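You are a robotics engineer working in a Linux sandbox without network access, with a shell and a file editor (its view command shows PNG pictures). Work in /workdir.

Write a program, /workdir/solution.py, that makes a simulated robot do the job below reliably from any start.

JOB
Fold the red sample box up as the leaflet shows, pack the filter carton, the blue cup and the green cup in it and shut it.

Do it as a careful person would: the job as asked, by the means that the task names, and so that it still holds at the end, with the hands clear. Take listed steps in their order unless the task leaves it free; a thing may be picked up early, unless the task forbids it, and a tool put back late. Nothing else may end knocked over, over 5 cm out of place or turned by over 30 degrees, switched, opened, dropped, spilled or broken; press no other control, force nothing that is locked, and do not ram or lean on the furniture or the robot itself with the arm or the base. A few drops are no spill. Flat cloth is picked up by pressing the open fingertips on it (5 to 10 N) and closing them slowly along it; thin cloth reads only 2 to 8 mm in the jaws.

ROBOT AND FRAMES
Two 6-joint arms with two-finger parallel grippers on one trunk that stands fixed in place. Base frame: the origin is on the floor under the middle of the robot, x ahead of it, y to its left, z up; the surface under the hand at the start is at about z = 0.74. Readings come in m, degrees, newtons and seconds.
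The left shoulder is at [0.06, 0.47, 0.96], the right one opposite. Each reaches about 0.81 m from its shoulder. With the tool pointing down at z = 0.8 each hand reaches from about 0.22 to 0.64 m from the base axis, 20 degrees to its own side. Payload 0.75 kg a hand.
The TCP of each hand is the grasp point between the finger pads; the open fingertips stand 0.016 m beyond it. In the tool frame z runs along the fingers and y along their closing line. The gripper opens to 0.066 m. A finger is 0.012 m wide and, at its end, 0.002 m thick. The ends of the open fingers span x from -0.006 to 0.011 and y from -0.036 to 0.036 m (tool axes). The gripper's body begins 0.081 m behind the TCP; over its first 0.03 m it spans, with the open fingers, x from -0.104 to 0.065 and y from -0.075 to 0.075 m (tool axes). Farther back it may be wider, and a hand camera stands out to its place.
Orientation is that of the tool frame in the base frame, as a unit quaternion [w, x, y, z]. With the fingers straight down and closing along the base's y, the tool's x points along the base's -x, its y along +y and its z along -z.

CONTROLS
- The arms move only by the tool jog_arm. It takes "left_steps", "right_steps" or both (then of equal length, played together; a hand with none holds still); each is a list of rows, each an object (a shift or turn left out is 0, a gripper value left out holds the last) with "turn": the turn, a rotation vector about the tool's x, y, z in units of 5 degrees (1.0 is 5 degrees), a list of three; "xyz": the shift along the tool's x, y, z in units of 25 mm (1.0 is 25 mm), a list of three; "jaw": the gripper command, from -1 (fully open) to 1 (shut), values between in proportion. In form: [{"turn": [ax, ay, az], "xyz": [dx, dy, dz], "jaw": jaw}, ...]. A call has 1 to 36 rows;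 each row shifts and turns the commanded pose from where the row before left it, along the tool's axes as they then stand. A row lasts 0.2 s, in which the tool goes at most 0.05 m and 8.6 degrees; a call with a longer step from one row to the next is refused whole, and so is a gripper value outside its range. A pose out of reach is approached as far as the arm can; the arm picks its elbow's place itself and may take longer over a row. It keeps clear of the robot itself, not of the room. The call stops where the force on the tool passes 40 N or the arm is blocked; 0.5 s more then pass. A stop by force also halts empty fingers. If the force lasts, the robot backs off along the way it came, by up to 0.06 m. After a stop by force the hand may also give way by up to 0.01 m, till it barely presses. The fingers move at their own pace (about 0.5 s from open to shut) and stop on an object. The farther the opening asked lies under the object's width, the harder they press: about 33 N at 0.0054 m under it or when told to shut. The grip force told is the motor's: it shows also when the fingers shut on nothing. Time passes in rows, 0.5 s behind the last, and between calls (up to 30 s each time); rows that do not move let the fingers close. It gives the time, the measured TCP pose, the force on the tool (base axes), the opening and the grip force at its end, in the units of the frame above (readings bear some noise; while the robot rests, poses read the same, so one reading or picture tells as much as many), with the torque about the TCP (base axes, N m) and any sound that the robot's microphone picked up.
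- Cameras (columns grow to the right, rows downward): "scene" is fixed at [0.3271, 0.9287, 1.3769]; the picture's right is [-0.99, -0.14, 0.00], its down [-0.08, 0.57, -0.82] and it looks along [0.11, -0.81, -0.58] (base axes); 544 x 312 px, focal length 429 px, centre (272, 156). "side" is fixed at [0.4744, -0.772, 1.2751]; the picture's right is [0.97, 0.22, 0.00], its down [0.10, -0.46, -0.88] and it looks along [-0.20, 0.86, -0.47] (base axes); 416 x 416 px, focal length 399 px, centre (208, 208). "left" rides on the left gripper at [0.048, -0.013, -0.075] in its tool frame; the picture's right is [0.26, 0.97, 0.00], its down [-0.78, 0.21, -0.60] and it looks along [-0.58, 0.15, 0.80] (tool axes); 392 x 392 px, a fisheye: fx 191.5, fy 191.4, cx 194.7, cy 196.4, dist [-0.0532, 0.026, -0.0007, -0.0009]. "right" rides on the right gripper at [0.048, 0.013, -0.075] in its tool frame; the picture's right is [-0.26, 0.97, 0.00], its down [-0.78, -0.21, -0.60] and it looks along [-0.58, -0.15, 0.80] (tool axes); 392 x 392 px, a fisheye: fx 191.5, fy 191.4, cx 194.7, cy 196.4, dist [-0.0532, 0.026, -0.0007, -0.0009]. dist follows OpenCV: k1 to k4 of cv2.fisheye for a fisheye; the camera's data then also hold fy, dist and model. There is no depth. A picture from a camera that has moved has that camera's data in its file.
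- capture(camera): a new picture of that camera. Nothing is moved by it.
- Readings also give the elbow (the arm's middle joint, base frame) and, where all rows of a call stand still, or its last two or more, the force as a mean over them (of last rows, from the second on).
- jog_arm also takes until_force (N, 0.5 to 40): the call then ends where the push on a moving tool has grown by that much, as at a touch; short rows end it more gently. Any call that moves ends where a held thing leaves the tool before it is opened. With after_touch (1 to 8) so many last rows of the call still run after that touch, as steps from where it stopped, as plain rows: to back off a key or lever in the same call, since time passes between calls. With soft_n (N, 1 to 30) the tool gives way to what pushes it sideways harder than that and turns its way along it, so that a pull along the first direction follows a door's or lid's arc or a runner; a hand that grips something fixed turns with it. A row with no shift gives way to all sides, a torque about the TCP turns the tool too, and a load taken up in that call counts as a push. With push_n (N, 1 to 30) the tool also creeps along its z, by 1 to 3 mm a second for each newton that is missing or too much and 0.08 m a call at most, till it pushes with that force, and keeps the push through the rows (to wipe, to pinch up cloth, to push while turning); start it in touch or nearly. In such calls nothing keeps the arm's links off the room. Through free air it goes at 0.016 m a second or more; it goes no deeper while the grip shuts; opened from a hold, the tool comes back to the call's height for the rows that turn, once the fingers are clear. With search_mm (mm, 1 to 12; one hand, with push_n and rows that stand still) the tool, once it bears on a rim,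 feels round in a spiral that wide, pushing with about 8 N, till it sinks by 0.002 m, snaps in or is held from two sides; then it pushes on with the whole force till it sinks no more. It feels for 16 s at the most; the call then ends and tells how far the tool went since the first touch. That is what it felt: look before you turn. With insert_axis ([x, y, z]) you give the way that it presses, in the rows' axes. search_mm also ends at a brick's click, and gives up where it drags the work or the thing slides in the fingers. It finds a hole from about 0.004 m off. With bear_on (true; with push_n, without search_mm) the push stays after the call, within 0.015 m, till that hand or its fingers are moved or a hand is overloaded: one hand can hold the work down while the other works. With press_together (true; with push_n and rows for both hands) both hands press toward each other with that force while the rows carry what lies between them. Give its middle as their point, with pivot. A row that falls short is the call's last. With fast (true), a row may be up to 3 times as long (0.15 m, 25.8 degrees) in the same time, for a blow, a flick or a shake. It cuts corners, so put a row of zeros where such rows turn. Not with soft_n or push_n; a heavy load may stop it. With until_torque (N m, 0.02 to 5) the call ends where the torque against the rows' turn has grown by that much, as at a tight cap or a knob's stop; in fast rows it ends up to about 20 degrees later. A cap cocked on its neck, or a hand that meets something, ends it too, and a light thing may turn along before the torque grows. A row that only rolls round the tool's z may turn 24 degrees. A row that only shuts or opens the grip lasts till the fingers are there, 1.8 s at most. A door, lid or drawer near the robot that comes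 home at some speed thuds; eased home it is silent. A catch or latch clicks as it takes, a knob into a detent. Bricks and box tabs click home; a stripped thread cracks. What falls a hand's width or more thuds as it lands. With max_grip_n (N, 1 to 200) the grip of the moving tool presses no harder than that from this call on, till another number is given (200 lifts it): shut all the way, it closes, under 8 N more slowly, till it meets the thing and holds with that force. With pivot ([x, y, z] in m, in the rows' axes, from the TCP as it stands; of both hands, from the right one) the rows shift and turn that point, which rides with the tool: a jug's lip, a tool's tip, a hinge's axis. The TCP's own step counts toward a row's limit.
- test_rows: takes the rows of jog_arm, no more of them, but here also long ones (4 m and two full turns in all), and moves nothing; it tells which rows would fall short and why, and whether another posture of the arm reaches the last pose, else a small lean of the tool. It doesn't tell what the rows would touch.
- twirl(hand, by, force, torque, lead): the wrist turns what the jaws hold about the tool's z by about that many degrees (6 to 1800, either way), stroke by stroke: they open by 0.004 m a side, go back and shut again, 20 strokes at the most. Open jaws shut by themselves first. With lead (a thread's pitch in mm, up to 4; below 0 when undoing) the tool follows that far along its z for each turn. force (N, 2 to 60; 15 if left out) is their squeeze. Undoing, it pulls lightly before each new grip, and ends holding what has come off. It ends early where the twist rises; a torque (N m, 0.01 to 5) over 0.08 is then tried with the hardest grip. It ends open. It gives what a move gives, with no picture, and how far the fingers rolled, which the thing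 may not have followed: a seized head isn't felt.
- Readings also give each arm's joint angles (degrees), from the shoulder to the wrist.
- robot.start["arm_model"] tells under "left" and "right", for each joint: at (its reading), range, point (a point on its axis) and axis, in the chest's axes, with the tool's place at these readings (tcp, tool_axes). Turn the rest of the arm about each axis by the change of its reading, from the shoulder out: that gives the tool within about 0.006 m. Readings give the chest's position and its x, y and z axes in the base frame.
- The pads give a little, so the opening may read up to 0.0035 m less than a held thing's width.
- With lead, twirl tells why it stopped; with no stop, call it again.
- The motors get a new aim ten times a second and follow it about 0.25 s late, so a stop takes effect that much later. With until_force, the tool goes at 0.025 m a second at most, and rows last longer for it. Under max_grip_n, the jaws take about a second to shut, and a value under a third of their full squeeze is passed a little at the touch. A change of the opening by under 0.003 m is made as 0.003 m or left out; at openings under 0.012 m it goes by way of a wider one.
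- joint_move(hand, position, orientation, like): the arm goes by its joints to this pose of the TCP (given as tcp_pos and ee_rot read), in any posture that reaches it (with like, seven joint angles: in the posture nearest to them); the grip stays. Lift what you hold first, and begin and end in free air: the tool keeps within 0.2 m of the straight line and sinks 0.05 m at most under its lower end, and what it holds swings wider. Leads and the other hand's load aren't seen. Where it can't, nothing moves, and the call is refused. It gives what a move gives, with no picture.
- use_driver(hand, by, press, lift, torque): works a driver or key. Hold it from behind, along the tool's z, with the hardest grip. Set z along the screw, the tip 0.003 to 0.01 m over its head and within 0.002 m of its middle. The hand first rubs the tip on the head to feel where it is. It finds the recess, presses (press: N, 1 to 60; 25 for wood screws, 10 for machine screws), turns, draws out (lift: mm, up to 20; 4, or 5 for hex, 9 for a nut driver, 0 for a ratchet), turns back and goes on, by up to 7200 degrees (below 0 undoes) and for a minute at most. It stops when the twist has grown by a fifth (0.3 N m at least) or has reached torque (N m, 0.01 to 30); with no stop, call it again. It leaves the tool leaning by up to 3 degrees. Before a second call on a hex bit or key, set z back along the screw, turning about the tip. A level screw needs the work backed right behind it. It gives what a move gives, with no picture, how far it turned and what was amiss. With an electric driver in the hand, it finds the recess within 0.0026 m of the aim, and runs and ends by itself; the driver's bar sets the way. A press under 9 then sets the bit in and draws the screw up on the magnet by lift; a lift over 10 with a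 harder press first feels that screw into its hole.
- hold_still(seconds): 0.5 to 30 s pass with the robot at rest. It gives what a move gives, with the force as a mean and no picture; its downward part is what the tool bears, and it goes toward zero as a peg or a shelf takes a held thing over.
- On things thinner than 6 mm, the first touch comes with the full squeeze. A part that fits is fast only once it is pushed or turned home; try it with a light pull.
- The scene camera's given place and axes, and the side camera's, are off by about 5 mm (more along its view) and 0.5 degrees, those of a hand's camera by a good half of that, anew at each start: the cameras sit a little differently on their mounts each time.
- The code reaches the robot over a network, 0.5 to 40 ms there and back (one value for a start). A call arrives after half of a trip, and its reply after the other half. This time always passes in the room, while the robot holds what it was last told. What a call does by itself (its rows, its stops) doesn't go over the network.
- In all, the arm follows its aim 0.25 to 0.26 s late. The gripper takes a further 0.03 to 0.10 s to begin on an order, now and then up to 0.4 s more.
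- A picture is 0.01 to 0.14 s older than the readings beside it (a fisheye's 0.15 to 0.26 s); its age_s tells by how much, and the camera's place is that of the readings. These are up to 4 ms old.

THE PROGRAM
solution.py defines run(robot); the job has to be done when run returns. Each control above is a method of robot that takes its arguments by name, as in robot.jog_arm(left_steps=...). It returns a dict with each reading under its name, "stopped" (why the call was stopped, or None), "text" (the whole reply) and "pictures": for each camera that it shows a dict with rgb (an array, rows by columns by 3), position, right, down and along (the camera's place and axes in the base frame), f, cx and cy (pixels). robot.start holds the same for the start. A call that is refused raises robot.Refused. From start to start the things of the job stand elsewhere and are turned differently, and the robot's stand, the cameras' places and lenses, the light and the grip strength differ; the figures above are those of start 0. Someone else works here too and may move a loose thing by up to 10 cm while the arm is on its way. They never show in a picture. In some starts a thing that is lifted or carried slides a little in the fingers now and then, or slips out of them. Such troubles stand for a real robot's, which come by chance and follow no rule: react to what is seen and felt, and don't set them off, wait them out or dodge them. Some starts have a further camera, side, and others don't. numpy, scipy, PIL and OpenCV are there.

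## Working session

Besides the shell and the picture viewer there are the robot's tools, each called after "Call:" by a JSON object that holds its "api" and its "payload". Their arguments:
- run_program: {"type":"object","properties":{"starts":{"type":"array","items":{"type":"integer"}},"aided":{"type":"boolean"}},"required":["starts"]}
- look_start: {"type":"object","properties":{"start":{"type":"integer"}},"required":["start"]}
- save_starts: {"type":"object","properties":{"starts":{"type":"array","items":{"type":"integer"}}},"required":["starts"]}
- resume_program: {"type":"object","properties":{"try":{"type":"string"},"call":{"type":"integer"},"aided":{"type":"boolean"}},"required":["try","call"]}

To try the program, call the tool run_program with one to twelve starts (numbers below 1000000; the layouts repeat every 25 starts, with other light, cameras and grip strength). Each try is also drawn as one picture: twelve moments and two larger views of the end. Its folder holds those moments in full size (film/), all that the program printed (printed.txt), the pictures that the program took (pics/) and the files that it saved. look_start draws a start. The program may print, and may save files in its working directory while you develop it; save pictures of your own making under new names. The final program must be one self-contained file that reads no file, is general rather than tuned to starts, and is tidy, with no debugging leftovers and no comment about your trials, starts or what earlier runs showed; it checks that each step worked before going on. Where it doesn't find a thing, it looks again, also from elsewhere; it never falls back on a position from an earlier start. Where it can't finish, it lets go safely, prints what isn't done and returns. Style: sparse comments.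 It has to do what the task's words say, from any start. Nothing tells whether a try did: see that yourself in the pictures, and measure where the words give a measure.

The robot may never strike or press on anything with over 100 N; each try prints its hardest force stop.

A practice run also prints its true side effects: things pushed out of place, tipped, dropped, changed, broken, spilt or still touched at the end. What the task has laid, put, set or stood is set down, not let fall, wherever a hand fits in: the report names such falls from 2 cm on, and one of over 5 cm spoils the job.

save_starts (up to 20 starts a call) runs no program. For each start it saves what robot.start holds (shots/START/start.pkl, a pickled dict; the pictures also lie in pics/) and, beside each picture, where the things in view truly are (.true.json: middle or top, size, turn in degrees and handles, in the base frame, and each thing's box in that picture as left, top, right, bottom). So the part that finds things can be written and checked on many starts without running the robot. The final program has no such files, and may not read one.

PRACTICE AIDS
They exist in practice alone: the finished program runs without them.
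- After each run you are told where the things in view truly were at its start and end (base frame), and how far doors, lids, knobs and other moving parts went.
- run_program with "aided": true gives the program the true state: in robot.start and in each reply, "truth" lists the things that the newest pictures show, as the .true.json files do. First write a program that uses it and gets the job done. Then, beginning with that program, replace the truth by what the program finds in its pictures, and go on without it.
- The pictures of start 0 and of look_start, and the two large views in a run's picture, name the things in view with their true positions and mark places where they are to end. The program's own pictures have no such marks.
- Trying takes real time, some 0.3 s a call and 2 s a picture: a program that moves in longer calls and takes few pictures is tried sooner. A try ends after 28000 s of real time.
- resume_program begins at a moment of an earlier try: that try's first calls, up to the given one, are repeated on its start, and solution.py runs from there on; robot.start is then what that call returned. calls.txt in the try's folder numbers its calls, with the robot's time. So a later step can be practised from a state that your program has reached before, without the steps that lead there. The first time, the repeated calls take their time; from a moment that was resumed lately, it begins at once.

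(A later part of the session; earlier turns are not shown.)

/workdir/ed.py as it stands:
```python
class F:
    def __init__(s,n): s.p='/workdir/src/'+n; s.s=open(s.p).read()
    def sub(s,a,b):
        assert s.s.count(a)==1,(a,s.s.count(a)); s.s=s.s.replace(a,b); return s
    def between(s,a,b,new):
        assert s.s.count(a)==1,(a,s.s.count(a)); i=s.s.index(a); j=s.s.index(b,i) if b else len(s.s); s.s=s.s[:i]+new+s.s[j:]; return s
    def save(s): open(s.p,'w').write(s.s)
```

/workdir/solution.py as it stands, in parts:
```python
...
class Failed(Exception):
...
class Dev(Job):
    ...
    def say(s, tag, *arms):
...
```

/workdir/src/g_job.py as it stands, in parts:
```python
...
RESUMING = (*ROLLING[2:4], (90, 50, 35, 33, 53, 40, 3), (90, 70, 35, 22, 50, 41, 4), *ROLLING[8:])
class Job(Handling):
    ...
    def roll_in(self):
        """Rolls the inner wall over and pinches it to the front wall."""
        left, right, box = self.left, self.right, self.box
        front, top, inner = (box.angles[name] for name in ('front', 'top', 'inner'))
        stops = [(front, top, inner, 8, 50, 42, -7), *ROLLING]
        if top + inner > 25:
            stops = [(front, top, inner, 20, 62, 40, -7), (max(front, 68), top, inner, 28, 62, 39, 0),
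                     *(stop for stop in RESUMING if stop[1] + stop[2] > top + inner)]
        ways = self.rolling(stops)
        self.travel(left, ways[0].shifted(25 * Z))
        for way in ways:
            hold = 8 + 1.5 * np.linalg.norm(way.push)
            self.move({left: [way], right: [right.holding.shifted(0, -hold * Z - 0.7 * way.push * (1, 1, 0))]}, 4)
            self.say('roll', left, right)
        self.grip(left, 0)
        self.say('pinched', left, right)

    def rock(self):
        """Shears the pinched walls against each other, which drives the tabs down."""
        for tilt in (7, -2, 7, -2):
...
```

```bash
cd /workdir; python3 - <<'E'
from ed import F
f=F('g_job.py')
f.sub("""        self.say('pinched', left, right)
""","""        self.say('pinched', left, right)
        if not 6 < left.width < 30:
            raise Failed('the inner wall is not rolled in')
""")
f.save()
E
python3 final.py; awk 'length>120{print FILENAME": "FNR": "length}' solution.py; python3 -m pyflakes solution.py 2>&1 | head; wc -l solution.py; cat final.py; cat D M
```

```text
1797 lines
python3.13: No module named pyflakes
1797 solution.py
"""builds the final solution.py without the development hooks"""
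import glob,re,py_compile,sys
src=''.join(open(f).read() for f in sorted(glob.glob('/workdir/src/[a-y]_*.py')))
src=''.join(l for l in src.splitlines(True) if not re.match(r"\s*(if .*: )?(self\.say|log)\(",l))
assert 'say(' not in src and not re.search(r'(?<![.\w])log\(',src) and 'truth' not in src
out=sys.argv[1] if len(sys.argv)>1 else '/workdir/solution.py'
open(out,'w').write(src); py_compile.compile(out,doraise=True); print(len(src.splitlines()),'lines')
#!/usr/bin/env python3
"""drift of the left hand when it lets go of the front wall before packing; extra joint moves (retries)"""
import glob,os,json,sys
import numpy as np
mount=np.array([48,-13,-75.]); cr=np.array([[0.26,0.97,0.0],[-0.78,0.21,-0.60],[-0.58,0.15,0.80]]).T
u,_,v=np.linalg.svd(cr); cr=u@v
def tcp(f):
    j=json.load(open(f)); Rc=np.array([j[k] for k in('right','down','along')]).T; R=Rc@cr.T
    return np.array(j['position'])*1000-R@mount+R@np.array([4.5,0,16.2])
for d in sorted(glob.glob(f'/workdir/runs/{sys.argv[1]}_start*')):
    fs=sorted(glob.glob(d+'/pics/*_left.json'),key=lambda f:int(os.path.basename(f).split('_')[0])); P=[tcp(f) for f in fs]; o='?'
    for i in range(len(P)-1,1,-1):
        a,b=P[i-1],P[i]; e=b-a
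        if abs(a[0]-285)<25 and abs(a[1]-55)<25 and a[2]<770 and np.hypot(*e[:2])<25 and e[2]>25:
            o='across %.1f up %.0f'%(e[0]*.956-e[1]*.292,e[2]); break
    print(d[14:],o,[l.split()[0]+'@'+l.split()[1] for l in open(d+'/calls.txt') if 'joint_move' in l][2:])
#!/usr/bin/env python3
"""montage: per start the packed box before the lid (hand cameras) and the end"""
import sys,glob,json,re,os
import numpy as np
from PIL import Image, ImageDraw
run=sys.argv[1]; dirs=sorted(glob.glob(f'/workdir/runs/{run}_start*'),key=lambda d:int(d.split('start')[-1]))
W=200; tiles=[]
def crop(f,P,half):
    j=json.load(open(f[:-4]+'.json')); R=np.array([j[k] for k in('right','down','along')]); c=R@(np.array(P)-j['position'])
    r=np.hypot(c[0],c[1]); a=np.arctan2(r,c[2]); u,v=j['cx']+j['f']*a*c[0]/r,j['cy']+j['f']*a*c[1]/r; h=j['f']*np.arctan(half/np.linalg.norm(c))
    return Image.open(f).convert('RGB').crop((int(u-h),int(v-h),int(u+h),int(v+h))).resize((W,W),Image.LANCZOS)
for d in dirs:
    pics=sorted(glob.glob(d+'/pics/*_right.png'),key=lambda f:int(os.path.basename(f).split('_')[0]))
    a=crop(pics[int(sys.argv[2]) if len(sys.argv)>2 else -6],(0.335,-0.02,0.76),0.2); b=crop(pics[-1],(0.39,-0.055,0.77),0.15)
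    t=Image.new('RGB',(2*W,W)); t.paste(a,(0,0)); t.paste(b,(W,0)); ImageDraw.Draw(t).text((3,3),d.split('start')[-1],fill='yellow'); tiles.append(t)
C=3; im=Image.new('RGB',(C*(2*W+6),-(-len(tiles)//C)*(W+4)))
for i,t in enumerate(tiles): im.paste(t,(i%C*(2*W+6),i//C*(W+4)))
im.save(f'/workdir/v/m_{run}.png')
```

```bash
cd /workdir; cp solution.py old/final_115.py; rm -rf old/src_115; cp -r src old/src_115
```

```text
(no output)
```

Call:
{"api": "run_program", "payload": {"starts": [151,152,153,154,155,156,157,158,159,160,161,174]}}

```text
start 151: the program ran to its end; ended at 1402 s after 907 calls; force stops 0; side effects: none; picture: runs/115_start151/film.png
truly, at the start (base frame, m): red sample box middle [0.368, -0.151, 0.741], turned -58.0 degrees; filter carton middle [0.369, 0.101, 0.755], turned -177.0 degrees; red sample box inside top [0.369, -0.15, 0.743], turned -58.0 degrees; blue cup middle [0.601, -0.297, 0.756], turned -9.0 degrees; green cup middle [0.466, -0.361, 0.754], turned -52.0 degrees; red sample box left back ear middle [0.382, -0.006, 0.741], turned to 0.0 degrees (shut 90.0, open 0.0); red sample box left side middle [0.307, -0.052, 0.741], turned to 0.0 degrees (shut 90.0, open 0.0); red sample box left lid wing middle [0.462, 0.03, 0.741], turned to 0.0 degrees (shut 90.0, open 0.0); red sample box back wall middle [0.443, -0.105, 0.741], turned to -0.0 degrees (shut 90.0, open 0.0); red sample box left front ear middle [0.23, -0.099, 0.741], turned to -0.0 degrees (shut 90.0, open 0.0); red sample box lid middle [0.514, -0.061, 0.741], turned to -0.0 degrees (shut 90.0, open 0.0); red sample box front wall middle [0.292, -0.198, 0.741], turned to -0.0 degrees (shut 90.0, open 0.0); red sample box lid flap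 middle [0.582, -0.02, 0.741], turned to 0.0 degrees (shut 90.0, open 0.0); red sample box right front ear middle [0.352, -0.297, 0.741], turned to -0.0 degrees (shut 90.0, open 0.0); red sample box wall top middle [0.268, -0.212, 0.741], turned to -0.0 degrees (shut 90.0, open 0.0); red sample box right side middle [0.429, -0.25, 0.741], turned to 0.0 degrees (shut 90.0, open 0.0)
truly, at the end (base frame, m): red sample box right lid wing middle [0.347, -0.127, 0.775], turned to 87.7 degrees (shut 90.0, open 0.0); red sample box right side middle [0.342, -0.128, 0.766], turned to 89.3 degrees (shut 90.0, open 0.0); red sample box lid middle [0.4, -0.057, 0.793], turned to 90.5 degrees (shut 90.0, open 0.0); red sample box back wall middle [0.448, -0.089, 0.766], turned to 87.2 degrees (shut 90.0, open 0.0); red sample box wall top middle [0.344, -0.018, 0.791], turned to 88.7 degrees (shut 90.0, open 0.0); red sample box lid flap middle [0.35, -0.023, 0.775], turned to 88.8 degrees (shut 90.0, open 0.0); red sample box front wall middle [0.341, -0.016, 0.766], turned to 89.4 degrees (shut 90.0, open 0.0); red sample box left side middle [0.446, 0.023, 0.766], turned to 89.3 degrees (shut 90.0, open 0.0); red sample box left lid wing middle [0.447, 0.018, 0.775], turned to 87.7 degrees (shut 90.0, open 0.0); box leaflet middle [0.669, 0.345, 0.873], turned -100.0 degrees
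truly, parts that move: red sample box left back ear turns from 90 (shut) to 0 (open) degrees: 0 at the start, -14.7 to 144.4 on the way, 89.5 at the end; red sample box left side turns from 90 (shut) to 0 (open) degrees: 0 at the start, 0 to 141.6 on the way, 89.3 at the end; red sample box left lid wing turns from 90 (shut) to 0 (open) degrees: 0 at the start, -1.3 to 144.2 on the way, 87.7 at the end; red sample box back wall turns from 90 (shut) to 0 (open) degrees: -0 at the start, -1.1 to 90.5 on the way, 87.2 at the end; red sample box left front ear turns from 90 (shut) to 0 (open) degrees: -0 at the start, -14.7 to 146.3 on the way, 89.6 at the end; red sample box lid turns from 90 (shut) to 0 (open) degrees: -0 at the start, -0.1 to 91 on the way, 90.5 at the end; red sample box front wall turns from 90 (shut) to 0 (open) degrees: -0 at the start, -0 to 91.1 on the way, 89.4 at the end; red sample box lid flap turns from 90 (shut) to 0 (open) degrees: 0 at the start, -5.6 to 130.9 on the way, 88.8 at the end
The box is folded, packed and shut.

start 152: the program ran to its end; ended at 1358 s after 883 calls; force stops 0; side effects: none; picture: runs/115_start152/film.png
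truly, at the start (base frame, m): red sample box middle [0.388, -0.023, 0.741], turned -85.0 degrees; filter carton middle [0.5, 0.247, 0.755], turned 0.0 degrees; red sample box inside top [0.39, -0.023, 0.743], turned -85.0 degrees; blue cup middle [0.348, -0.228, 0.756], turned -110.0 degrees; green cup middle [0.498, -0.216, 0.754], turned 70.0 degrees; red sample box left front ear middle [0.289, 0.085, 0.741], turned to -0.0 degrees (shut 90.0, open 0.0); red sample box left side middle [0.378, 0.093, 0.741], turned to 0.0 degrees (shut 90.0, open 0.0); red sample box left back ear middle [0.466, 0.1, 0.741], turned to 0.0 degrees (shut 90.0, open 0.0); red sample box right front ear middle [0.309, -0.146, 0.741], turned to -0.0 degrees (shut 90.0, open 0.0); red sample box right side middle [0.399, -0.138, 0.741], turned to 0.0 degrees (shut 90.0, open 0.0); red sample box front wall middle [0.3, -0.031, 0.741], turned to -0.0 degrees (shut 90.0, open 0.0); red sample box wall top middle [0.272, -0.033, 0.741], turned to -0.0 degrees (shut 90.0, open 0.0); red sample box inner wall middle [0.245, -0.035, 0.741], turned to -0.0 degrees (shut 90.0, open 0.0); red sample box back wall middle [0.477, -0.015, 0.741], turned to -0.0 degrees (shut 90.0, open 0.0); red sample box right back ear middle [0.486, -0.131, 0.741], turned to 0.0 degrees (shut 90.0, open 0.0); red sample box left lid wing middle [0.554, 0.097, 0.741], turned to 0.0 degrees (shut 90.0, open 0.0)
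truly, at the end (base frame, m): red sample box right side middle [0.345, -0.126, 0.766], turned to 89.6 degrees (shut 90.0, open 0.0); red sample box lid middle [0.404, -0.055, 0.788], turned to 94.1 degrees (shut 90.0, open 0.0); red sample box back wall middle [0.451, -0.089, 0.766], turned to 88.3 degrees (shut 90.0, open 0.0); red sample box wall top middle [0.349, -0.016, 0.791], turned to 88.8 degrees (shut 90.0, open 0.0); red sample box inner wall middle [0.352, -0.018, 0.767], turned to 90.4 degrees (shut 90.0, open 0.0); red sample box front wall middle [0.346, -0.014, 0.766], turned to 89.4 degrees (shut 90.0, open 0.0); red sample box left side middle [0.452, 0.023, 0.766], turned to 89.6 degrees (shut 90.0, open 0.0)
truly, parts that move: red sample box left front ear turns from 90 (shut) to 0 (open) degrees: -0 at the start, -14.9 to 146.7 on the way, 89.6 at the end; red sample box left side turns from 90 (shut) to 0 (open) degrees: 0 at the start, 0 to 141.7 on the way, 89.6 at the end; red sample box left back ear turns from 90 (shut) to 0 (open) degrees: 0 at the start, -14.8 to 144 on the way, 89.5 at the end; red sample box right front ear turns from 90 (shut) to 0 (open) degrees: -0 at the start, -20.8 to 145.6 on the way, 89.6 at the end; red sample box right side turns from 90 (shut) to 0 (open) degrees: 0 at the start, 0 to 143.6 on the way, 89.6 at the end; red sample box front wall turns from 90 (shut) to 0 (open) degrees: -0 at the start, -0 to 91 on the way, 89.4 at the end; red sample box wall top turns from 90 (shut) to 0 (open) degrees: -0 at the start, -0.1 to 97.6 on the way, 88.8 at the end; red sample box inner wall turns from 90 (shut) to 0 (open) degrees: -0 at the start, -0 to 109.9 on the way, 90.4 at the end
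The box is folded, packed and shut.

start 153: the program ran to its end; ended at 1369 s after 891 calls; force stops 0; side effects: none; picture: runs/115_start153/film.png
truly, at the start (base frame, m): red sample box middle [0.283, -0.197, 0.741], turned -82.0 degrees; filter carton middle [0.348, 0.09, 0.755], turned 166.0 degrees; red sample box inside top [0.285, -0.197, 0.743], turned -82.0 degrees; blue cup middle [0.477, -0.387, 0.756], turned -154.0 degrees; green cup middle [0.372, -0.392, 0.754], turned -140.0 degrees; red sample box left side middle [0.266, -0.082, 0.741], turned to 0.0 degrees (shut 90.0, open 0.0); red sample box left back ear middle [0.354, -0.069, 0.741], turned to 0.0 degrees (shut 90.0, open 0.0); red sample box right back ear middle [0.388, -0.299, 0.741], turned to 0.0 degrees (shut 90.0, open 0.0); red sample box left front ear middle [0.177, -0.096, 0.741], turned to -0.0 degrees (shut 90.0, open 0.0); red sample box right side middle [0.301, -0.312, 0.741], turned to 0.0 degrees (shut 90.0, open 0.0); red sample box left lid wing middle [0.441, -0.067, 0.741], turned to 0.0 degrees (shut 90.0, open 0.0); red sample box right lid wing middle [0.472, -0.275, 0.741], turned to 0.0 degrees (shut 90.0, open 0.0); red sample box back wall middle [0.371, -0.184, 0.741], turned to -0.0 degrees (shut 90.0, open 0.0); red sample box right front ear middle [0.212, -0.325, 0.741], turned to -0.0 degrees (shut 90.0, open 0.0); red sample box front wall middle [0.196, -0.21, 0.741], turned to -0.0 degrees (shut 90.0, open 0.0); red sample box lid middle [0.454, -0.172, 0.741], turned to -0.0 degrees (shut 90.0, open 0.0)
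truly, at the end (base frame, m): red sample box right lid wing middle [0.346, -0.129, 0.775], turned to 87.7 degrees (shut 90.0, open 0.0); red sample box right side middle [0.34, -0.13, 0.766], turned to 89.2 degrees (shut 90.0, open 0.0); red sample box lid middle [0.4, -0.06, 0.793], turned to 90.2 degrees (shut 90.0, open 0.0); red sample box back wall middle [0.447, -0.094, 0.766], turned to 87.2 degrees (shut 90.0, open 0.0); red sample box wall top middle [0.345, -0.02, 0.791], turned to 87.8 degrees (shut 90.0, open 0.0); red sample box lid flap middle [0.351, -0.024, 0.776], turned to 89.1 degrees (shut 90.0, open 0.0); red sample box front wall middle [0.342, -0.018, 0.766], turned to 89.4 degrees (shut 90.0, open 0.0); red sample box left side middle [0.448, 0.019, 0.766], turned to 89.2 degrees (shut 90.0, open 0.0)
truly, parts that move: red sample box left side turns from 90 (shut) to 0 (open) degrees: 0 at the start, 0 to 140.7 on the way, 89.2 at the end; red sample box left back ear turns from 90 (shut) to 0 (open) degrees: 0 at the start, -12.8 to 145.8 on the way, 89.6 at the end; red sample box right back ear turns from 90 (shut) to 0 (open) degrees: 0 at the start, -9.5 to 145.2 on the way, 89.4 at the end; red sample box left front ear turns from 90 (shut) to 0 (open) degrees: -0 at the start, -12.8 to 146.3 on the way, 89.6 at the end; red sample box right side turns from 90 (shut) to 0 (open) degrees: 0 at the start, 0 to 139.1 on the way, 89.2 at the end; red sample box left lid wing turns from 90 (shut) to 0 (open) degrees: 0 at the start, 0 to 141.7 on the way, 87.7 at the end; red sample box right lid wing turns from 90 (shut) to 0 (open) degrees: 0 at the start, 0 to 145 on the way, 87.7 at the end; red sample box back wall turns from 90 (shut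) to 0 (open) degrees: -0 at the start, -1.5 to 90.5 on the way, 87.2 at the end
The box is folded, packed and shut.

start 154: the program ran to its end; ended at 1380 s after 918 calls; force stops 0; side effects: none; picture: runs/115_start154/film.png
truly, at the start (base frame, m): red sample box middle [0.345, -0.084, 0.741], turned -77.0 degrees; filter carton middle [0.541, 0.202, 0.755], turned -64.0 degrees; red sample box inside top [0.347, -0.084, 0.743], turned -77.0 degrees; blue cup middle [0.375, -0.293, 0.756], turned 169.0 degrees; green cup middle [0.551, -0.228, 0.754], turned 117.0 degrees; red sample box left side middle [0.318, 0.029, 0.741], turned to 0.0 degrees (shut 90.0, open 0.0); red sample box left back ear middle [0.404, 0.049, 0.741], turned to 0.0 degrees (shut 90.0, open 0.0); red sample box left front ear middle [0.231, 0.008, 0.741], turned to -0.0 degrees (shut 90.0, open 0.0); red sample box back wall middle [0.431, -0.064, 0.741], turned to -0.0 degrees (shut 90.0, open 0.0); red sample box left lid wing middle [0.491, 0.058, 0.741], turned to 0.0 degrees (shut 90.0, open 0.0); red sample box right side middle [0.372, -0.198, 0.741], turned to 0.0 degrees (shut 90.0, open 0.0); red sample box right front ear middle [0.284, -0.218, 0.741], turned to -0.0 degrees (shut 90.0, open 0.0); red sample box front wall middle [0.259, -0.105, 0.741], turned to -0.0 degrees (shut 90.0, open 0.0); red sample box lid middle [0.513, -0.045, 0.741], turned to -0.0 degrees (shut 90.0, open 0.0); red sample box wall top middle [0.231, -0.111, 0.741], turned to -0.0 degrees (shut 90.0, open 0.0); red sample box right back ear middle [0.457, -0.177, 0.741], turned to 0.0 degrees (shut 90.0, open 0.0)
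truly, at the end (base frame, m): red sample box right side middle [0.353, -0.136, 0.766], turned to 89.5 degrees (shut 90.0, open 0.0); red sample box lid middle [0.403, -0.059, 0.788], turned to 92.4 degrees (shut 90.0, open 0.0); red sample box wall top middle [0.346, -0.026, 0.791], turned to 88.9 degrees (shut 90.0, open 0.0); red sample box back wall middle [0.454, -0.089, 0.766], turned to 90.3 degrees (shut 90.0, open 0.0); red sample box inner wall middle [0.349, -0.028, 0.767], turned to 90.2 degrees (shut 90.0, open 0.0); red sample box front wall middle [0.343, -0.025, 0.766], turned to 89.4 degrees (shut 90.0, open 0.0); red sample box left side middle [0.445, 0.023, 0.766], turned to 89.5 degrees (shut 90.0, open 0.0)
truly, parts that move: red sample box left side turns from 90 (shut) to 0 (open) degrees: 0 at the start, -0.1 to 141.6 on the way, 89.5 at the end; red sample box left back ear turns from 90 (shut) to 0 (open) degrees: 0 at the start, -14.5 to 143.7 on the way, 89.5 at the end; red sample box left front ear turns from 90 (shut) to 0 (open) degrees: -0 at the start, -14.6 to 146.6 on the way, 89.6 at the end; red sample box back wall turns from 90 (shut) to 0 (open) degrees: -0 at the start, -3 to 90.5 on the way, 90.3 at the end; red sample box left lid wing turns from 90 (shut) to 0 (open) degrees: 0 at the start, 0 to 143.7 on the way, 87.8 at the end; red sample box right side turns from 90 (shut) to 0 (open) degrees: 0 at the start, 0 to 141.8 on the way, 89.5 at the end; red sample box right front ear turns from 90 (shut) to 0 (open) degrees: -0 at the start, -15.2 to 145.8 on the way, 89.6 at the end; red sample box front wall turns from 90 (shut) to 0 (open) degrees: -0 at the start, -0 to 90.9 on the way, 89.4 at the end
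The box is folded, packed and shut.

start 155: the program ran to its end; ended at 1351 s after 860 calls; force stops 0; side effects: none; picture: runs/115_start155/film.png
truly, at the start (base frame, m): red sample box middle [0.314, -0.082, 0.741], turned -93.0 degrees; filter carton middle [0.392, 0.245, 0.755], turned -46.0 degrees; red sample box inside top [0.316, -0.082, 0.743], turned -93.0 degrees; blue cup middle [0.278, -0.294, 0.756], turned 40.0 degrees; green cup middle [0.506, -0.28, 0.754], turned 159.0 degrees; red sample box right back ear middle [0.396, -0.202, 0.741], turned to 0.0 degrees (shut 90.0, open 0.0); red sample box left side middle [0.32, 0.034, 0.741], turned to 0.0 degrees (shut 90.0, open 0.0); red sample box left front ear middle [0.231, 0.039, 0.741], turned to -0.0 degrees (shut 90.0, open 0.0); red sample box right lid wing middle [0.484, -0.196, 0.741], turned to 0.0 degrees (shut 90.0, open 0.0); red sample box right side middle [0.308, -0.198, 0.741], turned to 0.0 degrees (shut 90.0, open 0.0); red sample box left back ear middle [0.408, 0.029, 0.741], turned to 0.0 degrees (shut 90.0, open 0.0); red sample box front wall middle [0.226, -0.077, 0.741], turned to -0.0 degrees (shut 90.0, open 0.0); red sample box wall top middle [0.198, -0.076, 0.741], turned to -0.0 degrees (shut 90.0, open 0.0); red sample box inner wall middle [0.17, -0.074, 0.741], turned to -0.0 degrees (shut 90.0, open 0.0); red sample box right front ear middle [0.218, -0.193, 0.741], turned to -0.0 degrees (shut 90.0, open 0.0); red sample box back wall middle [0.403, -0.086, 0.741], turned to -0.0 degrees (shut 90.0, open 0.0)
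truly, at the end (base frame, m): red sample box right side middle [0.342, -0.134, 0.766], turned to 89.5 degrees (shut 90.0, open 0.0); red sample box lid middle [0.398, -0.061, 0.787], turned to 92.7 degrees (shut 90.0, open 0.0); red sample box back wall middle [0.447, -0.095, 0.766], turned to 90.3 degrees (shut 90.0, open 0.0); red sample box wall top middle [0.344, -0.024, 0.791], turned to 88.0 degrees (shut 90.0, open 0.0); red sample box inner wall middle [0.347, -0.026, 0.767], turned to 91.1 degrees (shut 90.0, open 0.0); red sample box front wall middle [0.341, -0.022, 0.766], turned to 89.4 degrees (shut 90.0, open 0.0); red sample box left side middle [0.446, 0.017, 0.766], turned to 89.5 degrees (shut 90.0, open 0.0)
truly, parts that move: red sample box right back ear turns from 90 (shut) to 0 (open) degrees: 0 at the start, -14.9 to 144.8 on the way, 89.8 at the end; red sample box left side turns from 90 (shut) to 0 (open) degrees: 0 at the start, 0 to 142.7 on the way, 89.5 at the end; red sample box left front ear turns from 90 (shut) to 0 (open) degrees: -0 at the start, -18.3 to 145.9 on the way, 89.6 at the end; red sample box right lid wing turns from 90 (shut) to 0 (open) degrees: 0 at the start, -0.7 to 144.7 on the way, 87.9 at the end; red sample box right side turns from 90 (shut) to 0 (open) degrees: 0 at the start, 0 to 141.7 on the way, 89.5 at the end; red sample box left back ear turns from 90 (shut) to 0 (open) degrees: 0 at the start, -18.3 to 145.4 on the way, 89.6 at the end; red sample box front wall turns from 90 (shut) to 0 (open) degrees: -0 at the start, -0 to 91.1 on the way, 89.4 at the end; red sample box wall top turns from 90 (shut) to 0 (open) degrees: -0 at the start, -0.1 to 97.5 on the way, 88 at the end
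The box is folded, packed and shut.

start 156: the program ran to its end; ended at 1375 s after 899 calls; force stops 0; side effects: none; picture: runs/115_start156/film.png
truly, at the start (base frame, m): red sample box middle [0.328, -0.009, 0.741], turned -84.0 degrees; filter carton middle [0.422, 0.2, 0.755], turned 144.0 degrees; red sample box inside top [0.329, -0.009, 0.743], turned -84.0 degrees; blue cup middle [0.359, -0.197, 0.756], turned 110.0 degrees; green cup middle [0.5, -0.237, 0.754], turned 164.0 degrees; red sample box left side middle [0.315, 0.107, 0.741], turned to 0.0 degrees (shut 90.0, open 0.0); red sample box left back ear middle [0.403, 0.116, 0.741], turned to 0.0 degrees (shut 90.0, open 0.0); red sample box back wall middle [0.416, 0.001, 0.741], turned to -0.0 degrees (shut 90.0, open 0.0); red sample box left front ear middle [0.226, 0.097, 0.741], turned to -0.0 degrees (shut 90.0, open 0.0); red sample box front wall middle [0.239, -0.018, 0.741], turned to -0.0 degrees (shut 90.0, open 0.0); red sample box left lid wing middle [0.49, 0.115, 0.741], turned to 0.0 degrees (shut 90.0, open 0.0); red sample box wall top middle [0.212, -0.021, 0.741], turned to -0.0 degrees (shut 90.0, open 0.0); red sample box lid middle [0.499, 0.01, 0.741], turned to -0.0 degrees (shut 90.0, open 0.0); red sample box right side middle [0.34, -0.124, 0.741], turned to 0.0 degrees (shut 90.0, open 0.0); red sample box inner wall middle [0.184, -0.024, 0.741], turned to -0.0 degrees (shut 90.0, open 0.0); red sample box right back ear middle [0.428, -0.114, 0.741], turned to 0.0 degrees (shut 90.0, open 0.0)
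truly, at the end (base frame, m): red sample box right lid wing middle [0.354, -0.135, 0.773], turned to 87.8 degrees (shut 90.0, open 0.0); red sample box right side middle [0.349, -0.136, 0.766], turned to 89.4 degrees (shut 90.0, open 0.0); red sample box right back ear middle [0.415, -0.143, 0.766], turned to 89.4 degrees (shut 90.0, open 0.0); red sample box lid middle [0.401, -0.06, 0.791], turned to 92.0 degrees (shut 90.0, open 0.0); red sample box back wall middle [0.452, -0.09, 0.766], turned to 87.4 degrees (shut 90.0, open 0.0); red sample box wall top middle [0.343, -0.026, 0.791], turned to 88.4 degrees (shut 90.0, open 0.0); red sample box lid flap middle [0.35, -0.03, 0.772], turned to 87.6 degrees (shut 90.0, open 0.0); red sample box inner wall middle [0.346, -0.028, 0.767], turned to 90.7 degrees (shut 90.0, open 0.0); red sample box front wall middle [0.34, -0.024, 0.766], turned to 89.4 degrees (shut 90.0, open 0.0); red sample box left side middle [0.442, 0.022, 0.766], turned to 89.4 degrees (shut 90.0, open 0.0); red sample box left lid wing middle [0.443, 0.017, 0.773], turned to 87.8 degrees (shut 90.0, open 0.0)
truly, parts that move: red sample box left side turns from 90 (shut) to 0 (open) degrees: 0 at the start, 0 to 142 on the way, 89.4 at the end; red sample box left back ear turns from 90 (shut) to 0 (open) degrees: 0 at the start, -16.1 to 145.4 on the way, 89.6 at the end; red sample box back wall turns from 90 (shut) to 0 (open) degrees: -0 at the start, -1.3 to 90.5 on the way, 87.4 at the end; red sample box left front ear turns from 90 (shut) to 0 (open) degrees: -0 at the start, -16.2 to 145.9 on the way, 89.6 at the end; red sample box front wall turns from 90 (shut) to 0 (open) degrees: -0 at the start, -0 to 91.1 on the way,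 89.4 at the end; red sample box left lid wing turns from 90 (shut) to 0 (open) degrees: 0 at the start, 0 to 143.2 on the way, 87.8 at the end; red sample box wall top turns from 90 (shut) to 0 (open) degrees: -0 at the start, -0.1 to 97.6 on the way, 88.4 at the end; red sample box lid turns from 90 (shut) to 0 (open) degrees: -0 at the start, -0.4 to 92 on the way, 92 at the end
The box is folded, packed and shut.

start 157: the program ran to its end; ended at 1373 s after 907 calls; force stops 0; side effects: none; picture: runs/115_start157/film.png
truly, at the start (base frame, m): red sample box middle [0.358, -0.106, 0.741], turned -98.0 degrees; filter carton middle [0.352, 0.176, 0.755], turned -148.0 degrees; red sample box inside top [0.359, -0.106, 0.743], turned -98.0 degrees; blue cup middle [0.311, -0.347, 0.756], turned -165.0 degrees; green cup middle [0.459, -0.377, 0.754], turned 50.0 degrees; red sample box left side middle [0.375, 0.009, 0.741], turned to 0.0 degrees (shut 90.0, open 0.0); red sample box left front ear middle [0.286, 0.022, 0.741], turned to -0.0 degrees (shut 90.0, open 0.0); red sample box left back ear middle [0.462, -0.004, 0.741], turned to 0.0 degrees (shut 90.0, open 0.0); red sample box front wall middle [0.27, -0.093, 0.741], turned to -0.0 degrees (shut 90.0, open 0.0); red sample box wall top middle [0.242, -0.089, 0.741], turned to -0.0 degrees (shut 90.0, open 0.0); red sample box back wall middle [0.445, -0.119, 0.741], turned to -0.0 degrees (shut 90.0, open 0.0); red sample box inner wall middle [0.215, -0.085, 0.741], turned to -0.0 degrees (shut 90.0, open 0.0); red sample box left lid wing middle [0.546, -0.028, 0.741], turned to 0.0 degrees (shut 90.0, open 0.0); red sample box right side middle [0.34, -0.221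, 0.741], turned to 0.0 degrees (shut 90.0, open 0.0); red sample box lid middle [0.528, -0.132, 0.741], turned to -0.0 degrees (shut 90.0, open 0.0); red sample box right back ear middle [0.428, -0.234, 0.741], turned to 0.0 degrees (shut 90.0, open 0.0)
truly, at the end (base frame, m): red sample box right lid wing middle [0.355, -0.135, 0.775], turned to 87.7 degrees (shut 90.0, open 0.0); red sample box right side middle [0.349, -0.137, 0.766], turned to 89.2 degrees (shut 90.0, open 0.0); red sample box lid middle [0.405, -0.063, 0.793], turned to 90.0 degrees (shut 90.0, open 0.0); red sample box back wall middle [0.453, -0.094, 0.766], turned to 87.2 degrees (shut 90.0, open 0.0); red sample box wall top middle [0.347, -0.027, 0.791], turned to 87.6 degrees (shut 90.0, open 0.0); red sample box lid flap middle [0.354, -0.031, 0.776], turned to 89.1 degrees (shut 90.0, open 0.0); box leaflet middle [0.616, 0.305, 0.873], turned -101.0 degrees; red sample box inner wall middle [0.35, -0.029, 0.767], turned to 91.6 degrees (shut 90.0, open 0.0); red sample box front wall middle [0.344, -0.025, 0.766], turned to 89.4 degrees (shut 90.0, open 0.0); red sample box left side middle [0.447, 0.018, 0.766], turned to 89.2 degrees (shut 90.0, open 0.0); red sample box left lid wing middle [0.448, 0.013, 0.775], turned to 87.7 degrees (shut 90.0, open 0.0)
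truly, parts that move: red sample box left side turns from 90 (shut) to 0 (open) degrees: 0 at the start, 0 to 141.2 on the way, 89.2 at the end; red sample box left front ear turns from 90 (shut) to 0 (open) degrees: -0 at the start, -13.7 to 145.9 on the way, 89.6 at the end; red sample box left back ear turns from 90 (shut) to 0 (open) degrees: 0 at the start, -13.7 to 143.3 on the way, 89.5 at the end; red sample box front wall turns from 90 (shut) to 0 (open) degrees: -0 at the start, -0 to 91.5 on the way, 89.4 at the end; red sample box wall top turns from 90 (shut) to 0 (open) degrees: -0 at the start, -0.1 to 97.6 on the way, 87.6 at the end; red sample box back wall turns from 90 (shut) to 0 (open) degrees: -0 at the start, -1 to 90.4 on the way, 87.2 at the end; red sample box inner wall turns from 90 (shut) to 0 (open) degrees: -0 at the start, -0.1 to 110.7 on the way, 91.6 at the end; red sample box left lid wing turns from 90 (shut) to 0 (open) degrees: 0 at the start, -2.6 to 144.2 on the way, 87.7 at the end
The box is folded, packed and shut.

start 158: the program ran to its end; ended at 1337 s after 862 calls; force stops 0; side effects: none; picture: runs/115_start158/film.png
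truly, at the start (base frame, m): red sample box middle [0.328, -0.089, 0.741], turned -95.0 degrees; filter carton middle [0.333, 0.151, 0.755], turned -65.0 degrees; red sample box inside top [0.329, -0.089, 0.743], turned -95.0 degrees; blue cup middle [0.324, -0.28, 0.756], turned 107.0 degrees; green cup middle [0.378, -0.363, 0.754], turned -174.0 degrees; red sample box left side middle [0.337, 0.027, 0.741], turned to 0.0 degrees (shut 90.0, open 0.0); red sample box left back ear middle [0.425, 0.02, 0.741], turned to 0.0 degrees (shut 90.0, open 0.0); red sample box left front ear middle [0.247, 0.034, 0.741], turned to -0.0 degrees (shut 90.0, open 0.0); red sample box back wall middle [0.416, -0.096, 0.741], turned to -0.0 degrees (shut 90.0, open 0.0); red sample box front wall middle [0.239, -0.082, 0.741], turned to -0.0 degrees (shut 90.0, open 0.0); red sample box left lid wing middle [0.511, 0.002, 0.741], turned to 0.0 degrees (shut 90.0, open 0.0); red sample box wall top middle [0.211, -0.079, 0.741], turned to -0.0 degrees (shut 90.0, open 0.0); red sample box inner wall middle [0.184, -0.077, 0.741], turned to -0.0 degrees (shut 90.0, open 0.0); red sample box right back ear middle [0.407, -0.211, 0.741], turned to 0.0 degrees (shut 90.0, open 0.0); red sample box lid middle [0.5, -0.102, 0.741], turned to -0.0 degrees (shut 90.0, open 0.0); red sample box right lid wing middle [0.494, -0.207, 0.741], turned to 0.0 degrees (shut 90.0, open 0.0)
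truly, at the end (base frame, m): red sample box right side middle [0.332, -0.129, 0.766], turned to 89.5 degrees (shut 90.0, open 0.0); red sample box lid middle [0.393, -0.06, 0.787], turned to 92.8 degrees (shut 90.0, open 0.0); red sample box back wall middle [0.439, -0.097, 0.766], turned to 90.2 degrees (shut 90.0, open 0.0); red sample box wall top middle [0.341, -0.019, 0.791], turned to 88.0 degrees (shut 90.0, open 0.0); red sample box inner wall middle [0.344, -0.022, 0.767], turned to 91.2 degrees (shut 90.0, open 0.0); red sample box front wall middle [0.338, -0.017, 0.766], turned to 89.4 degrees (shut 90.0, open 0.0); red sample box left side middle [0.446, 0.015, 0.766], turned to 89.5 degrees (shut 90.0, open 0.0)
truly, parts that move: red sample box left side turns from 90 (shut) to 0 (open) degrees: 0 at the start, 0 to 142.1 on the way, 89.5 at the end; red sample box left back ear turns from 90 (shut) to 0 (open) degrees: 0 at the start, -16.4 to 145.8 on the way, 89.6 at the end; red sample box left front ear turns from 90 (shut) to 0 (open) degrees: -0 at the start, -16.4 to 146 on the way, 89.6 at the end; red sample box back wall turns from 90 (shut) to 0 (open) degrees: -0 at the start, -1.1 to 90.5 on the way, 90.2 at the end; red sample box front wall turns from 90 (shut) to 0 (open) degrees: -0 at the start, -0 to 91.6 on the way, 89.4 at the end; red sample box left lid wing turns from 90 (shut) to 0 (open) degrees: 0 at the start, 0 to 143.2 on the way, 87.9 at the end; red sample box wall top turns from 90 (shut) to 0 (open) degrees: -0 at the start, -0.1 to 97.5 on the way, 88 at the end; red sample box inner wall turns from 90 (shut) to 0 (open) degrees: -0 at the start, -0 to 110.2 on the way, 91.2 at the end
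The box is folded, packed and shut.

start 159: the program ran to its end; ended at 1400 s after 909 calls; force stops 0; side effects: none; picture: runs/115_start159/film.png
truly, at the start (base frame, m): red sample box middle [0.351, -0.117, 0.741], turned -85.0 degrees; filter carton middle [0.356, 0.235, 0.755], turned 58.0 degrees; red sample box inside top [0.353, -0.117, 0.743], turned -85.0 degrees; blue cup middle [0.556, -0.301, 0.756], turned -118.0 degrees; green cup middle [0.346, -0.327, 0.754], turned -68.0 degrees; red sample box left side middle [0.341, -0.001, 0.741], turned to 0.0 degrees (shut 90.0, open 0.0); red sample box left back ear middle [0.429, 0.006, 0.741], turned to 0.0 degrees (shut 90.0, open 0.0); red sample box left front ear middle [0.252, -0.009, 0.741], turned to -0.0 degrees (shut 90.0, open 0.0); red sample box left lid wing middle [0.517, 0.003, 0.741], turned to 0.0 degrees (shut 90.0, open 0.0); red sample box right side middle [0.361, -0.233, 0.741], turned to 0.0 degrees (shut 90.0, open 0.0); red sample box back wall middle [0.44, -0.109, 0.741], turned to -0.0 degrees (shut 90.0, open 0.0); red sample box right front ear middle [0.272, -0.24, 0.741], turned to -0.0 degrees (shut 90.0, open 0.0); red sample box front wall middle [0.263, -0.125, 0.741], turned to -0.0 degrees (shut 90.0, open 0.0); red sample box right back ear middle [0.449, -0.225, 0.741], turned to 0.0 degrees (shut 90.0, open 0.0); red sample box wall top middle [0.235, -0.127, 0.741], turned to -0.0 degrees (shut 90.0, open 0.0); red sample box inner wall middle [0.208, -0.13, 0.741], turned to -0.0 degrees (shut 90.0, open 0.0)
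truly, at the end (base frame, m): red sample box right lid wing middle [0.339, -0.13, 0.772], turned to 87.8 degrees (shut 90.0, open 0.0); red sample box right side middle [0.333, -0.13, 0.766], turned to 89.5 degrees (shut 90.0, open 0.0); red sample box lid middle [0.395, -0.062, 0.79], turned to 92.7 degrees (shut 90.0, open 0.0); red sample box back wall middle [0.441, -0.097, 0.766], turned to 87.4 degrees (shut 90.0, open 0.0); red sample box wall top middle [0.341, -0.02, 0.791], turned to 88.4 degrees (shut 90.0, open 0.0); red sample box lid flap middle [0.347, -0.025, 0.77], turned to 86.9 degrees (shut 90.0, open 0.0); red sample box inner wall middle [0.344, -0.023, 0.767], turned to 90.8 degrees (shut 90.0, open 0.0); red sample box front wall middle [0.338, -0.018, 0.766], turned to 89.4 degrees (shut 90.0, open 0.0); red sample box left side middle [0.445, 0.015, 0.766], turned to 89.5 degrees (shut 90.0, open 0.0); red sample box left lid wing middle [0.446, 0.009, 0.772], turned to 87.8 degrees (shut 90.0, open 0.0)
truly, parts that move: red sample box left side turns from 90 (shut) to 0 (open) degrees: 0 at the start, -0.1 to 144.4 on the way, 89.5 at the end; red sample box left back ear turns from 90 (shut) to 0 (open) degrees: 0 at the start, -22.9 to 144.8 on the way, 89.8 at the end; red sample box left front ear turns from 90 (shut) to 0 (open) degrees: -0 at the start, -22.9 to 145.6 on the way, 89.6 at the end; red sample box left lid wing turns from 90 (shut) to 0 (open) degrees: 0 at the start, 0 to 143.3 on the way, 87.8 at the end; red sample box right side turns from 90 (shut) to 0 (open) degrees: 0 at the start, 0 to 140.9 on the way, 89.5 at the end; red sample box back wall turns from 90 (shut) to 0 (open) degrees: -0 at the start, -1.5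 to 90.5 on the way, 87.4 at the end; red sample box right front ear turns from 90 (shut) to 0 (open) degrees: -0 at the start, -13.2 to 146 on the way, 89.6 at the end; red sample box front wall turns from 90 (shut) to 0 (open) degrees: -0 at the start, -0 to 90.9 on the way, 89.4 at the end
The box is folded, packed and shut.

start 160: the program ran to its end; ended at 1389 s after 881 calls; force stops 0; side effects: none; picture: runs/115_start160/film.png
truly, at the start (base frame, m): red sample box middle [0.333, -0.099, 0.741], turned -103.0 degrees; filter carton middle [0.437, 0.104, 0.755], turned -87.0 degrees; red sample box inside top [0.335, -0.099, 0.743], turned -103.0 degrees; blue cup middle [0.299, -0.312, 0.756], turned -31.0 degrees; green cup middle [0.478, -0.443, 0.754], turned -33.0 degrees; red sample box left side middle [0.359, 0.014, 0.741], turned to 0.0 degrees (shut 90.0, open 0.0); red sample box left front ear middle [0.272, 0.035, 0.741], turned to -0.0 degrees (shut 90.0, open 0.0); red sample box left back ear middle [0.445, -0.006, 0.741], turned to 0.0 degrees (shut 90.0, open 0.0); red sample box front wall middle [0.246, -0.079, 0.741], turned to -0.0 degrees (shut 90.0, open 0.0); red sample box back wall middle [0.419, -0.119, 0.741], turned to -0.0 degrees (shut 90.0, open 0.0); red sample box wall top middle [0.219, -0.072, 0.741], turned to -0.0 degrees (shut 90.0, open 0.0); red sample box inner wall middle [0.193, -0.066, 0.741], turned to -0.0 degrees (shut 90.0, open 0.0); red sample box left lid wing middle [0.527, -0.037, 0.741], turned to 0.0 degrees (shut 90.0, open 0.0); red sample box lid middle [0.501, -0.138, 0.741], turned to -0.0 degrees (shut 90.0, open 0.0); red sample box right side middle [0.306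, -0.212, 0.741], turned to 0.0 degrees (shut 90.0, open 0.0); red sample box right front ear middle [0.219, -0.191, 0.741], turned to -0.0 degrees (shut 90.0, open 0.0)
truly, at the end (base frame, m): red sample box right lid wing middle [0.344, -0.131, 0.773], turned to 87.8 degrees (shut 90.0, open 0.0); red sample box right side middle [0.338, -0.131, 0.766], turned to 89.6 degrees (shut 90.0, open 0.0); red sample box lid middle [0.399, -0.063, 0.791], turned to 92.4 degrees (shut 90.0, open 0.0); red sample box back wall middle [0.446, -0.098, 0.766], turned to 87.4 degrees (shut 90.0, open 0.0); red sample box wall top middle [0.345, -0.021, 0.791], turned to 88.0 degrees (shut 90.0, open 0.0); red sample box lid flap middle [0.352, -0.026, 0.771], turned to 87.2 degrees (shut 90.0, open 0.0); red sample box inner wall middle [0.348, -0.024, 0.767], turned to 91.1 degrees (shut 90.0, open 0.0); red sample box front wall middle [0.343, -0.019, 0.766], turned to 89.4 degrees (shut 90.0, open 0.0); box leaflet middle [0.642, 0.251, 0.873], turned -107.0 degrees; red sample box left side middle [0.449, 0.015, 0.766], turned to 89.6 degrees (shut 90.0, open 0.0); red sample box left lid wing middle [0.45, 0.009, 0.773], turned to 87.8 degrees (shut 90.0, open 0.0)
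truly, parts that move: red sample box left side turns from 90 (shut) to 0 (open) degrees: 0 at the start, 0 to 142.3 on the way, 89.6 at the end; red sample box left front ear turns from 90 (shut) to 0 (open) degrees: -0 at the start, -17 to 146.2 on the way, 89.6 at the end; red sample box left back ear turns from 90 (shut) to 0 (open) degrees: 0 at the start, -17 to 145.1 on the way, 89.8 at the end; red sample box front wall turns from 90 (shut) to 0 (open) degrees: -0 at the start, -0 to 91 on the way, 89.4 at the end; red sample box back wall turns from 90 (shut) to 0 (open) degrees: -0 at the start, -2.2 to 90.5 on the way, 87.4 at the end; red sample box wall top turns from 90 (shut) to 0 (open) degrees: -0 at the start, -0.1 to 97.6 on the way, 88 at the end; red sample box inner wall turns from 90 (shut) to 0 (open) degrees: -0 at the start, -0.1 to 107.6 on the way, 91.1 at the end; red sample box left lid wing turns from 90 (shut) to 0 (open) degrees: 0 at the start, 0 to 143.1 on the way, 87.8 at the end
The box is folded, packed and shut.

start 161: the program ran to its end; ended at 1389 s after 870 calls; force stops 0; side effects: none; picture: runs/115_start161/film.png
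truly, at the start (base frame, m): red sample box middle [0.35, -0.018, 0.741], turned -94.0 degrees; filter carton middle [0.524, 0.239, 0.755], turned -31.0 degrees; red sample box inside top [0.351, -0.018, 0.743], turned -94.0 degrees; blue cup middle [0.42, -0.37, 0.756], turned -25.0 degrees; green cup middle [0.538, -0.251, 0.754], turned 62.0 degrees; red sample box left side middle [0.357, 0.098, 0.741], turned to 0.0 degrees (shut 90.0, open 0.0); red sample box left front ear middle [0.267, 0.103, 0.741], turned to -0.0 degrees (shut 90.0, open 0.0); red sample box left back ear middle [0.445, 0.092, 0.741], turned to 0.0 degrees (shut 90.0, open 0.0); red sample box right back ear middle [0.43, -0.139, 0.741], turned to 0.0 degrees (shut 90.0, open 0.0); red sample box front wall middle [0.261, -0.012, 0.741], turned to -0.0 degrees (shut 90.0, open 0.0); red sample box right side middle [0.342, -0.134, 0.741], turned to 0.0 degrees (shut 90.0, open 0.0); red sample box wall top middle [0.233, -0.011, 0.741], turned to -0.0 degrees (shut 90.0, open 0.0); red sample box back wall middle [0.438, -0.024, 0.741], turned to -0.0 degrees (shut 90.0, open 0.0); red sample box inner wall middle [0.206, -0.009, 0.741], turned to -0.0 degrees (shut 90.0, open 0.0); red sample box right lid wing middle [0.518, -0.134, 0.741], turned to 0.0 degrees (shut 90.0, open 0.0); red sample box left lid wing middle [0.531, 0.076, 0.741], turned to 0.0 degrees (shut 90.0, open 0.0)
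truly, at the end (base frame, m): red sample box right side middle [0.34, -0.121, 0.766], turned to 89.4 degrees (shut 90.0, open 0.0); red sample box lid middle [0.4, -0.052, 0.789], turned to 91.9 degrees (shut 90.0, open 0.0); red sample box back wall middle [0.447, -0.088, 0.766], turned to 89.6 degrees (shut 90.0, open 0.0); red sample box wall top middle [0.348, -0.011, 0.791], turned to 87.8 degrees (shut 90.0, open 0.0); red sample box inner wall middle [0.351, -0.013, 0.767], turned to 91.4 degrees (shut 90.0, open 0.0); red sample box front wall middle [0.345, -0.009, 0.766], turned to 89.4 degrees (shut 90.0, open 0.0); red sample box left side middle [0.452, 0.024, 0.766], turned to 89.4 degrees (shut 90.0, open 0.0)
truly, parts that move: red sample box left side turns from 90 (shut) to 0 (open) degrees: 0 at the start, 0 to 142.1 on the way, 89.4 at the end; red sample box left front ear turns from 90 (shut) to 0 (open) degrees: -0 at the start, -16.5 to 145.7 on the way, 89.6 at the end; red sample box left back ear turns from 90 (shut) to 0 (open) degrees: 0 at the start, -16.5 to 144.3 on the way, 89.6 at the end; red sample box right back ear turns from 90 (shut) to 0 (open) degrees: 0 at the start, -18.2 to 146.4 on the way, 90.2 at the end; red sample box front wall turns from 90 (shut) to 0 (open) degrees: -0 at the start, -0 to 90.8 on the way, 89.4 at the end; red sample box right side turns from 90 (shut) to 0 (open) degrees: 0 at the start, 0 to 142.7 on the way, 89.4 at the end; red sample box wall top turns from 90 (shut) to 0 (open) degrees: -0 at the start, -0.1 to 97.5 on the way, 87.8 at the end; red sample box back wall turns from 90 (shut) to 0 (open) degrees: -0 at the start, -2.1 to 90.5 on the way, 89.6 at the end
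The box is folded, packed and shut.

start 174: the program ran to its end; ended at 1406 s after 921 calls; force stops 0; side effects: none; picture: runs/115_start174/film.png
truly, at the start (base frame, m): red sample box middle [0.334, 0.014, 0.741], turned -59.0 degrees; filter carton middle [0.35, 0.271, 0.755], turned -73.0 degrees; red sample box inside top [0.335, 0.015, 0.743], turned -59.0 degrees; blue cup middle [0.395, -0.209, 0.756], turned -104.0 degrees; green cup middle [0.612, -0.217, 0.754], turned -123.0 degrees; red sample box left lid wing middle [0.43, 0.194, 0.741], turned to 0.0 degrees (shut 90.0, open 0.0); red sample box left back ear middle [0.35, 0.159, 0.741], turned to 0.0 degrees (shut 90.0, open 0.0); red sample box lid middle [0.482, 0.102, 0.741], turned to -0.0 degrees (shut 90.0, open 0.0); red sample box back wall middle [0.41, 0.059, 0.741], turned to -0.0 degrees (shut 90.0, open 0.0); red sample box left side middle [0.274, 0.113, 0.741], turned to 0.0 degrees (shut 90.0, open 0.0); red sample box lid flap middle [0.549, 0.143, 0.741], turned to 0.0 degrees (shut 90.0, open 0.0); red sample box right lid wing middle [0.538, 0.014, 0.741], turned to 0.0 degrees (shut 90.0, open 0.0); red sample box right front ear middle [0.316, -0.132, 0.741], turned to -0.0 degrees (shut 90.0, open 0.0); red sample box right back ear middle [0.469, -0.04, 0.741], turned to 0.0 degrees (shut 90.0, open 0.0); red sample box left front ear middle [0.197, 0.067, 0.741], turned to -0.0 degrees (shut 90.0, open 0.0); red sample box right side middle [0.394, -0.086, 0.741], turned to 0.0 degrees (shut 90.0, open 0.0)
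truly, at the end (base frame, m): red sample box right side middle [0.351, -0.136, 0.766], turned to 89.4 degrees (shut 90.0, open 0.0); red sample box lid middle [0.404, -0.061, 0.788], turned to 92.1 degrees (shut 90.0, open 0.0); red sample box back wall middle [0.454, -0.093, 0.766], turned to 90.2 degrees (shut 90.0, open 0.0); red sample box wall top middle [0.349, -0.026, 0.791], turned to 88.0 degrees (shut 90.0, open 0.0); red sample box inner wall middle [0.352, -0.028, 0.767], turned to 91.2 degrees (shut 90.0, open 0.0); red sample box front wall middle [0.346, -0.024, 0.766], turned to 89.4 degrees (shut 90.0, open 0.0); red sample box left side middle [0.449, 0.019, 0.766], turned to 89.4 degrees (shut 90.0, open 0.0)
truly, parts that move: red sample box left lid wing turns from 90 (shut) to 0 (open) degrees: 0 at the start, 0 to 144.9 on the way, 87.8 at the end; red sample box left back ear turns from 90 (shut) to 0 (open) degrees: 0 at the start, -11.5 to 146.2 on the way, 89.8 at the end; red sample box lid turns from 90 (shut) to 0 (open) degrees: -0 at the start, -0.3 to 92.1 on the way, 92.1 at the end; red sample box back wall turns from 90 (shut) to 0 (open) degrees: -0 at the start, -1.2 to 90.5 on the way, 90.2 at the end; red sample box left side turns from 90 (shut) to 0 (open) degrees: 0 at the start, 0 to 140.1 on the way, 89.4 at the end; red sample box lid flap turns from 90 (shut) to 0 (open) degrees: 0 at the start, -10.9 to 130.5 on the way, 88.1 at the end; red sample box right lid wing turns from 90 (shut) to 0 (open) degrees: 0 at the start, -2.2 to 144.6 on the way, 87.8 at the end; red sample box right front ear turns from 90 (shut) to 0 (open) degrees: -0 at the start, -14.5 to 145.7 on the way, 89.6 at the end
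The box is folded, packed and shut.
```

```bash
cd /workdir; ./M 115; ./D 115
```

```text
115_start151 across 0.6 up 57 ['133@198.3', '137@206.6', '138@207.3', '899@1382.6']
115_start152 across -0.0 up 56 ['783@1201.5', '844@1278.2']
115_start153 across 1.7 up 58 ['4@7.5', '321@472.6', '800@1224.3']
115_start154 across 1.1 up 60 ['680@1034.9']
115_start155 across 1.7 up 59 []
115_start156 across 2.0 up 57 ['622@959.6']
115_start157 across 0.7 up 57 []
115_start158 across 0.3 up 59 []
115_start159 across 1.8 up 57 []
115_start160 across 1.4 up 58 []
115_start161 across 2.3 up 59 ['15@23.8']
115_start174 across 1.7 up 56 ['115@178.0', '119@186.5']
```

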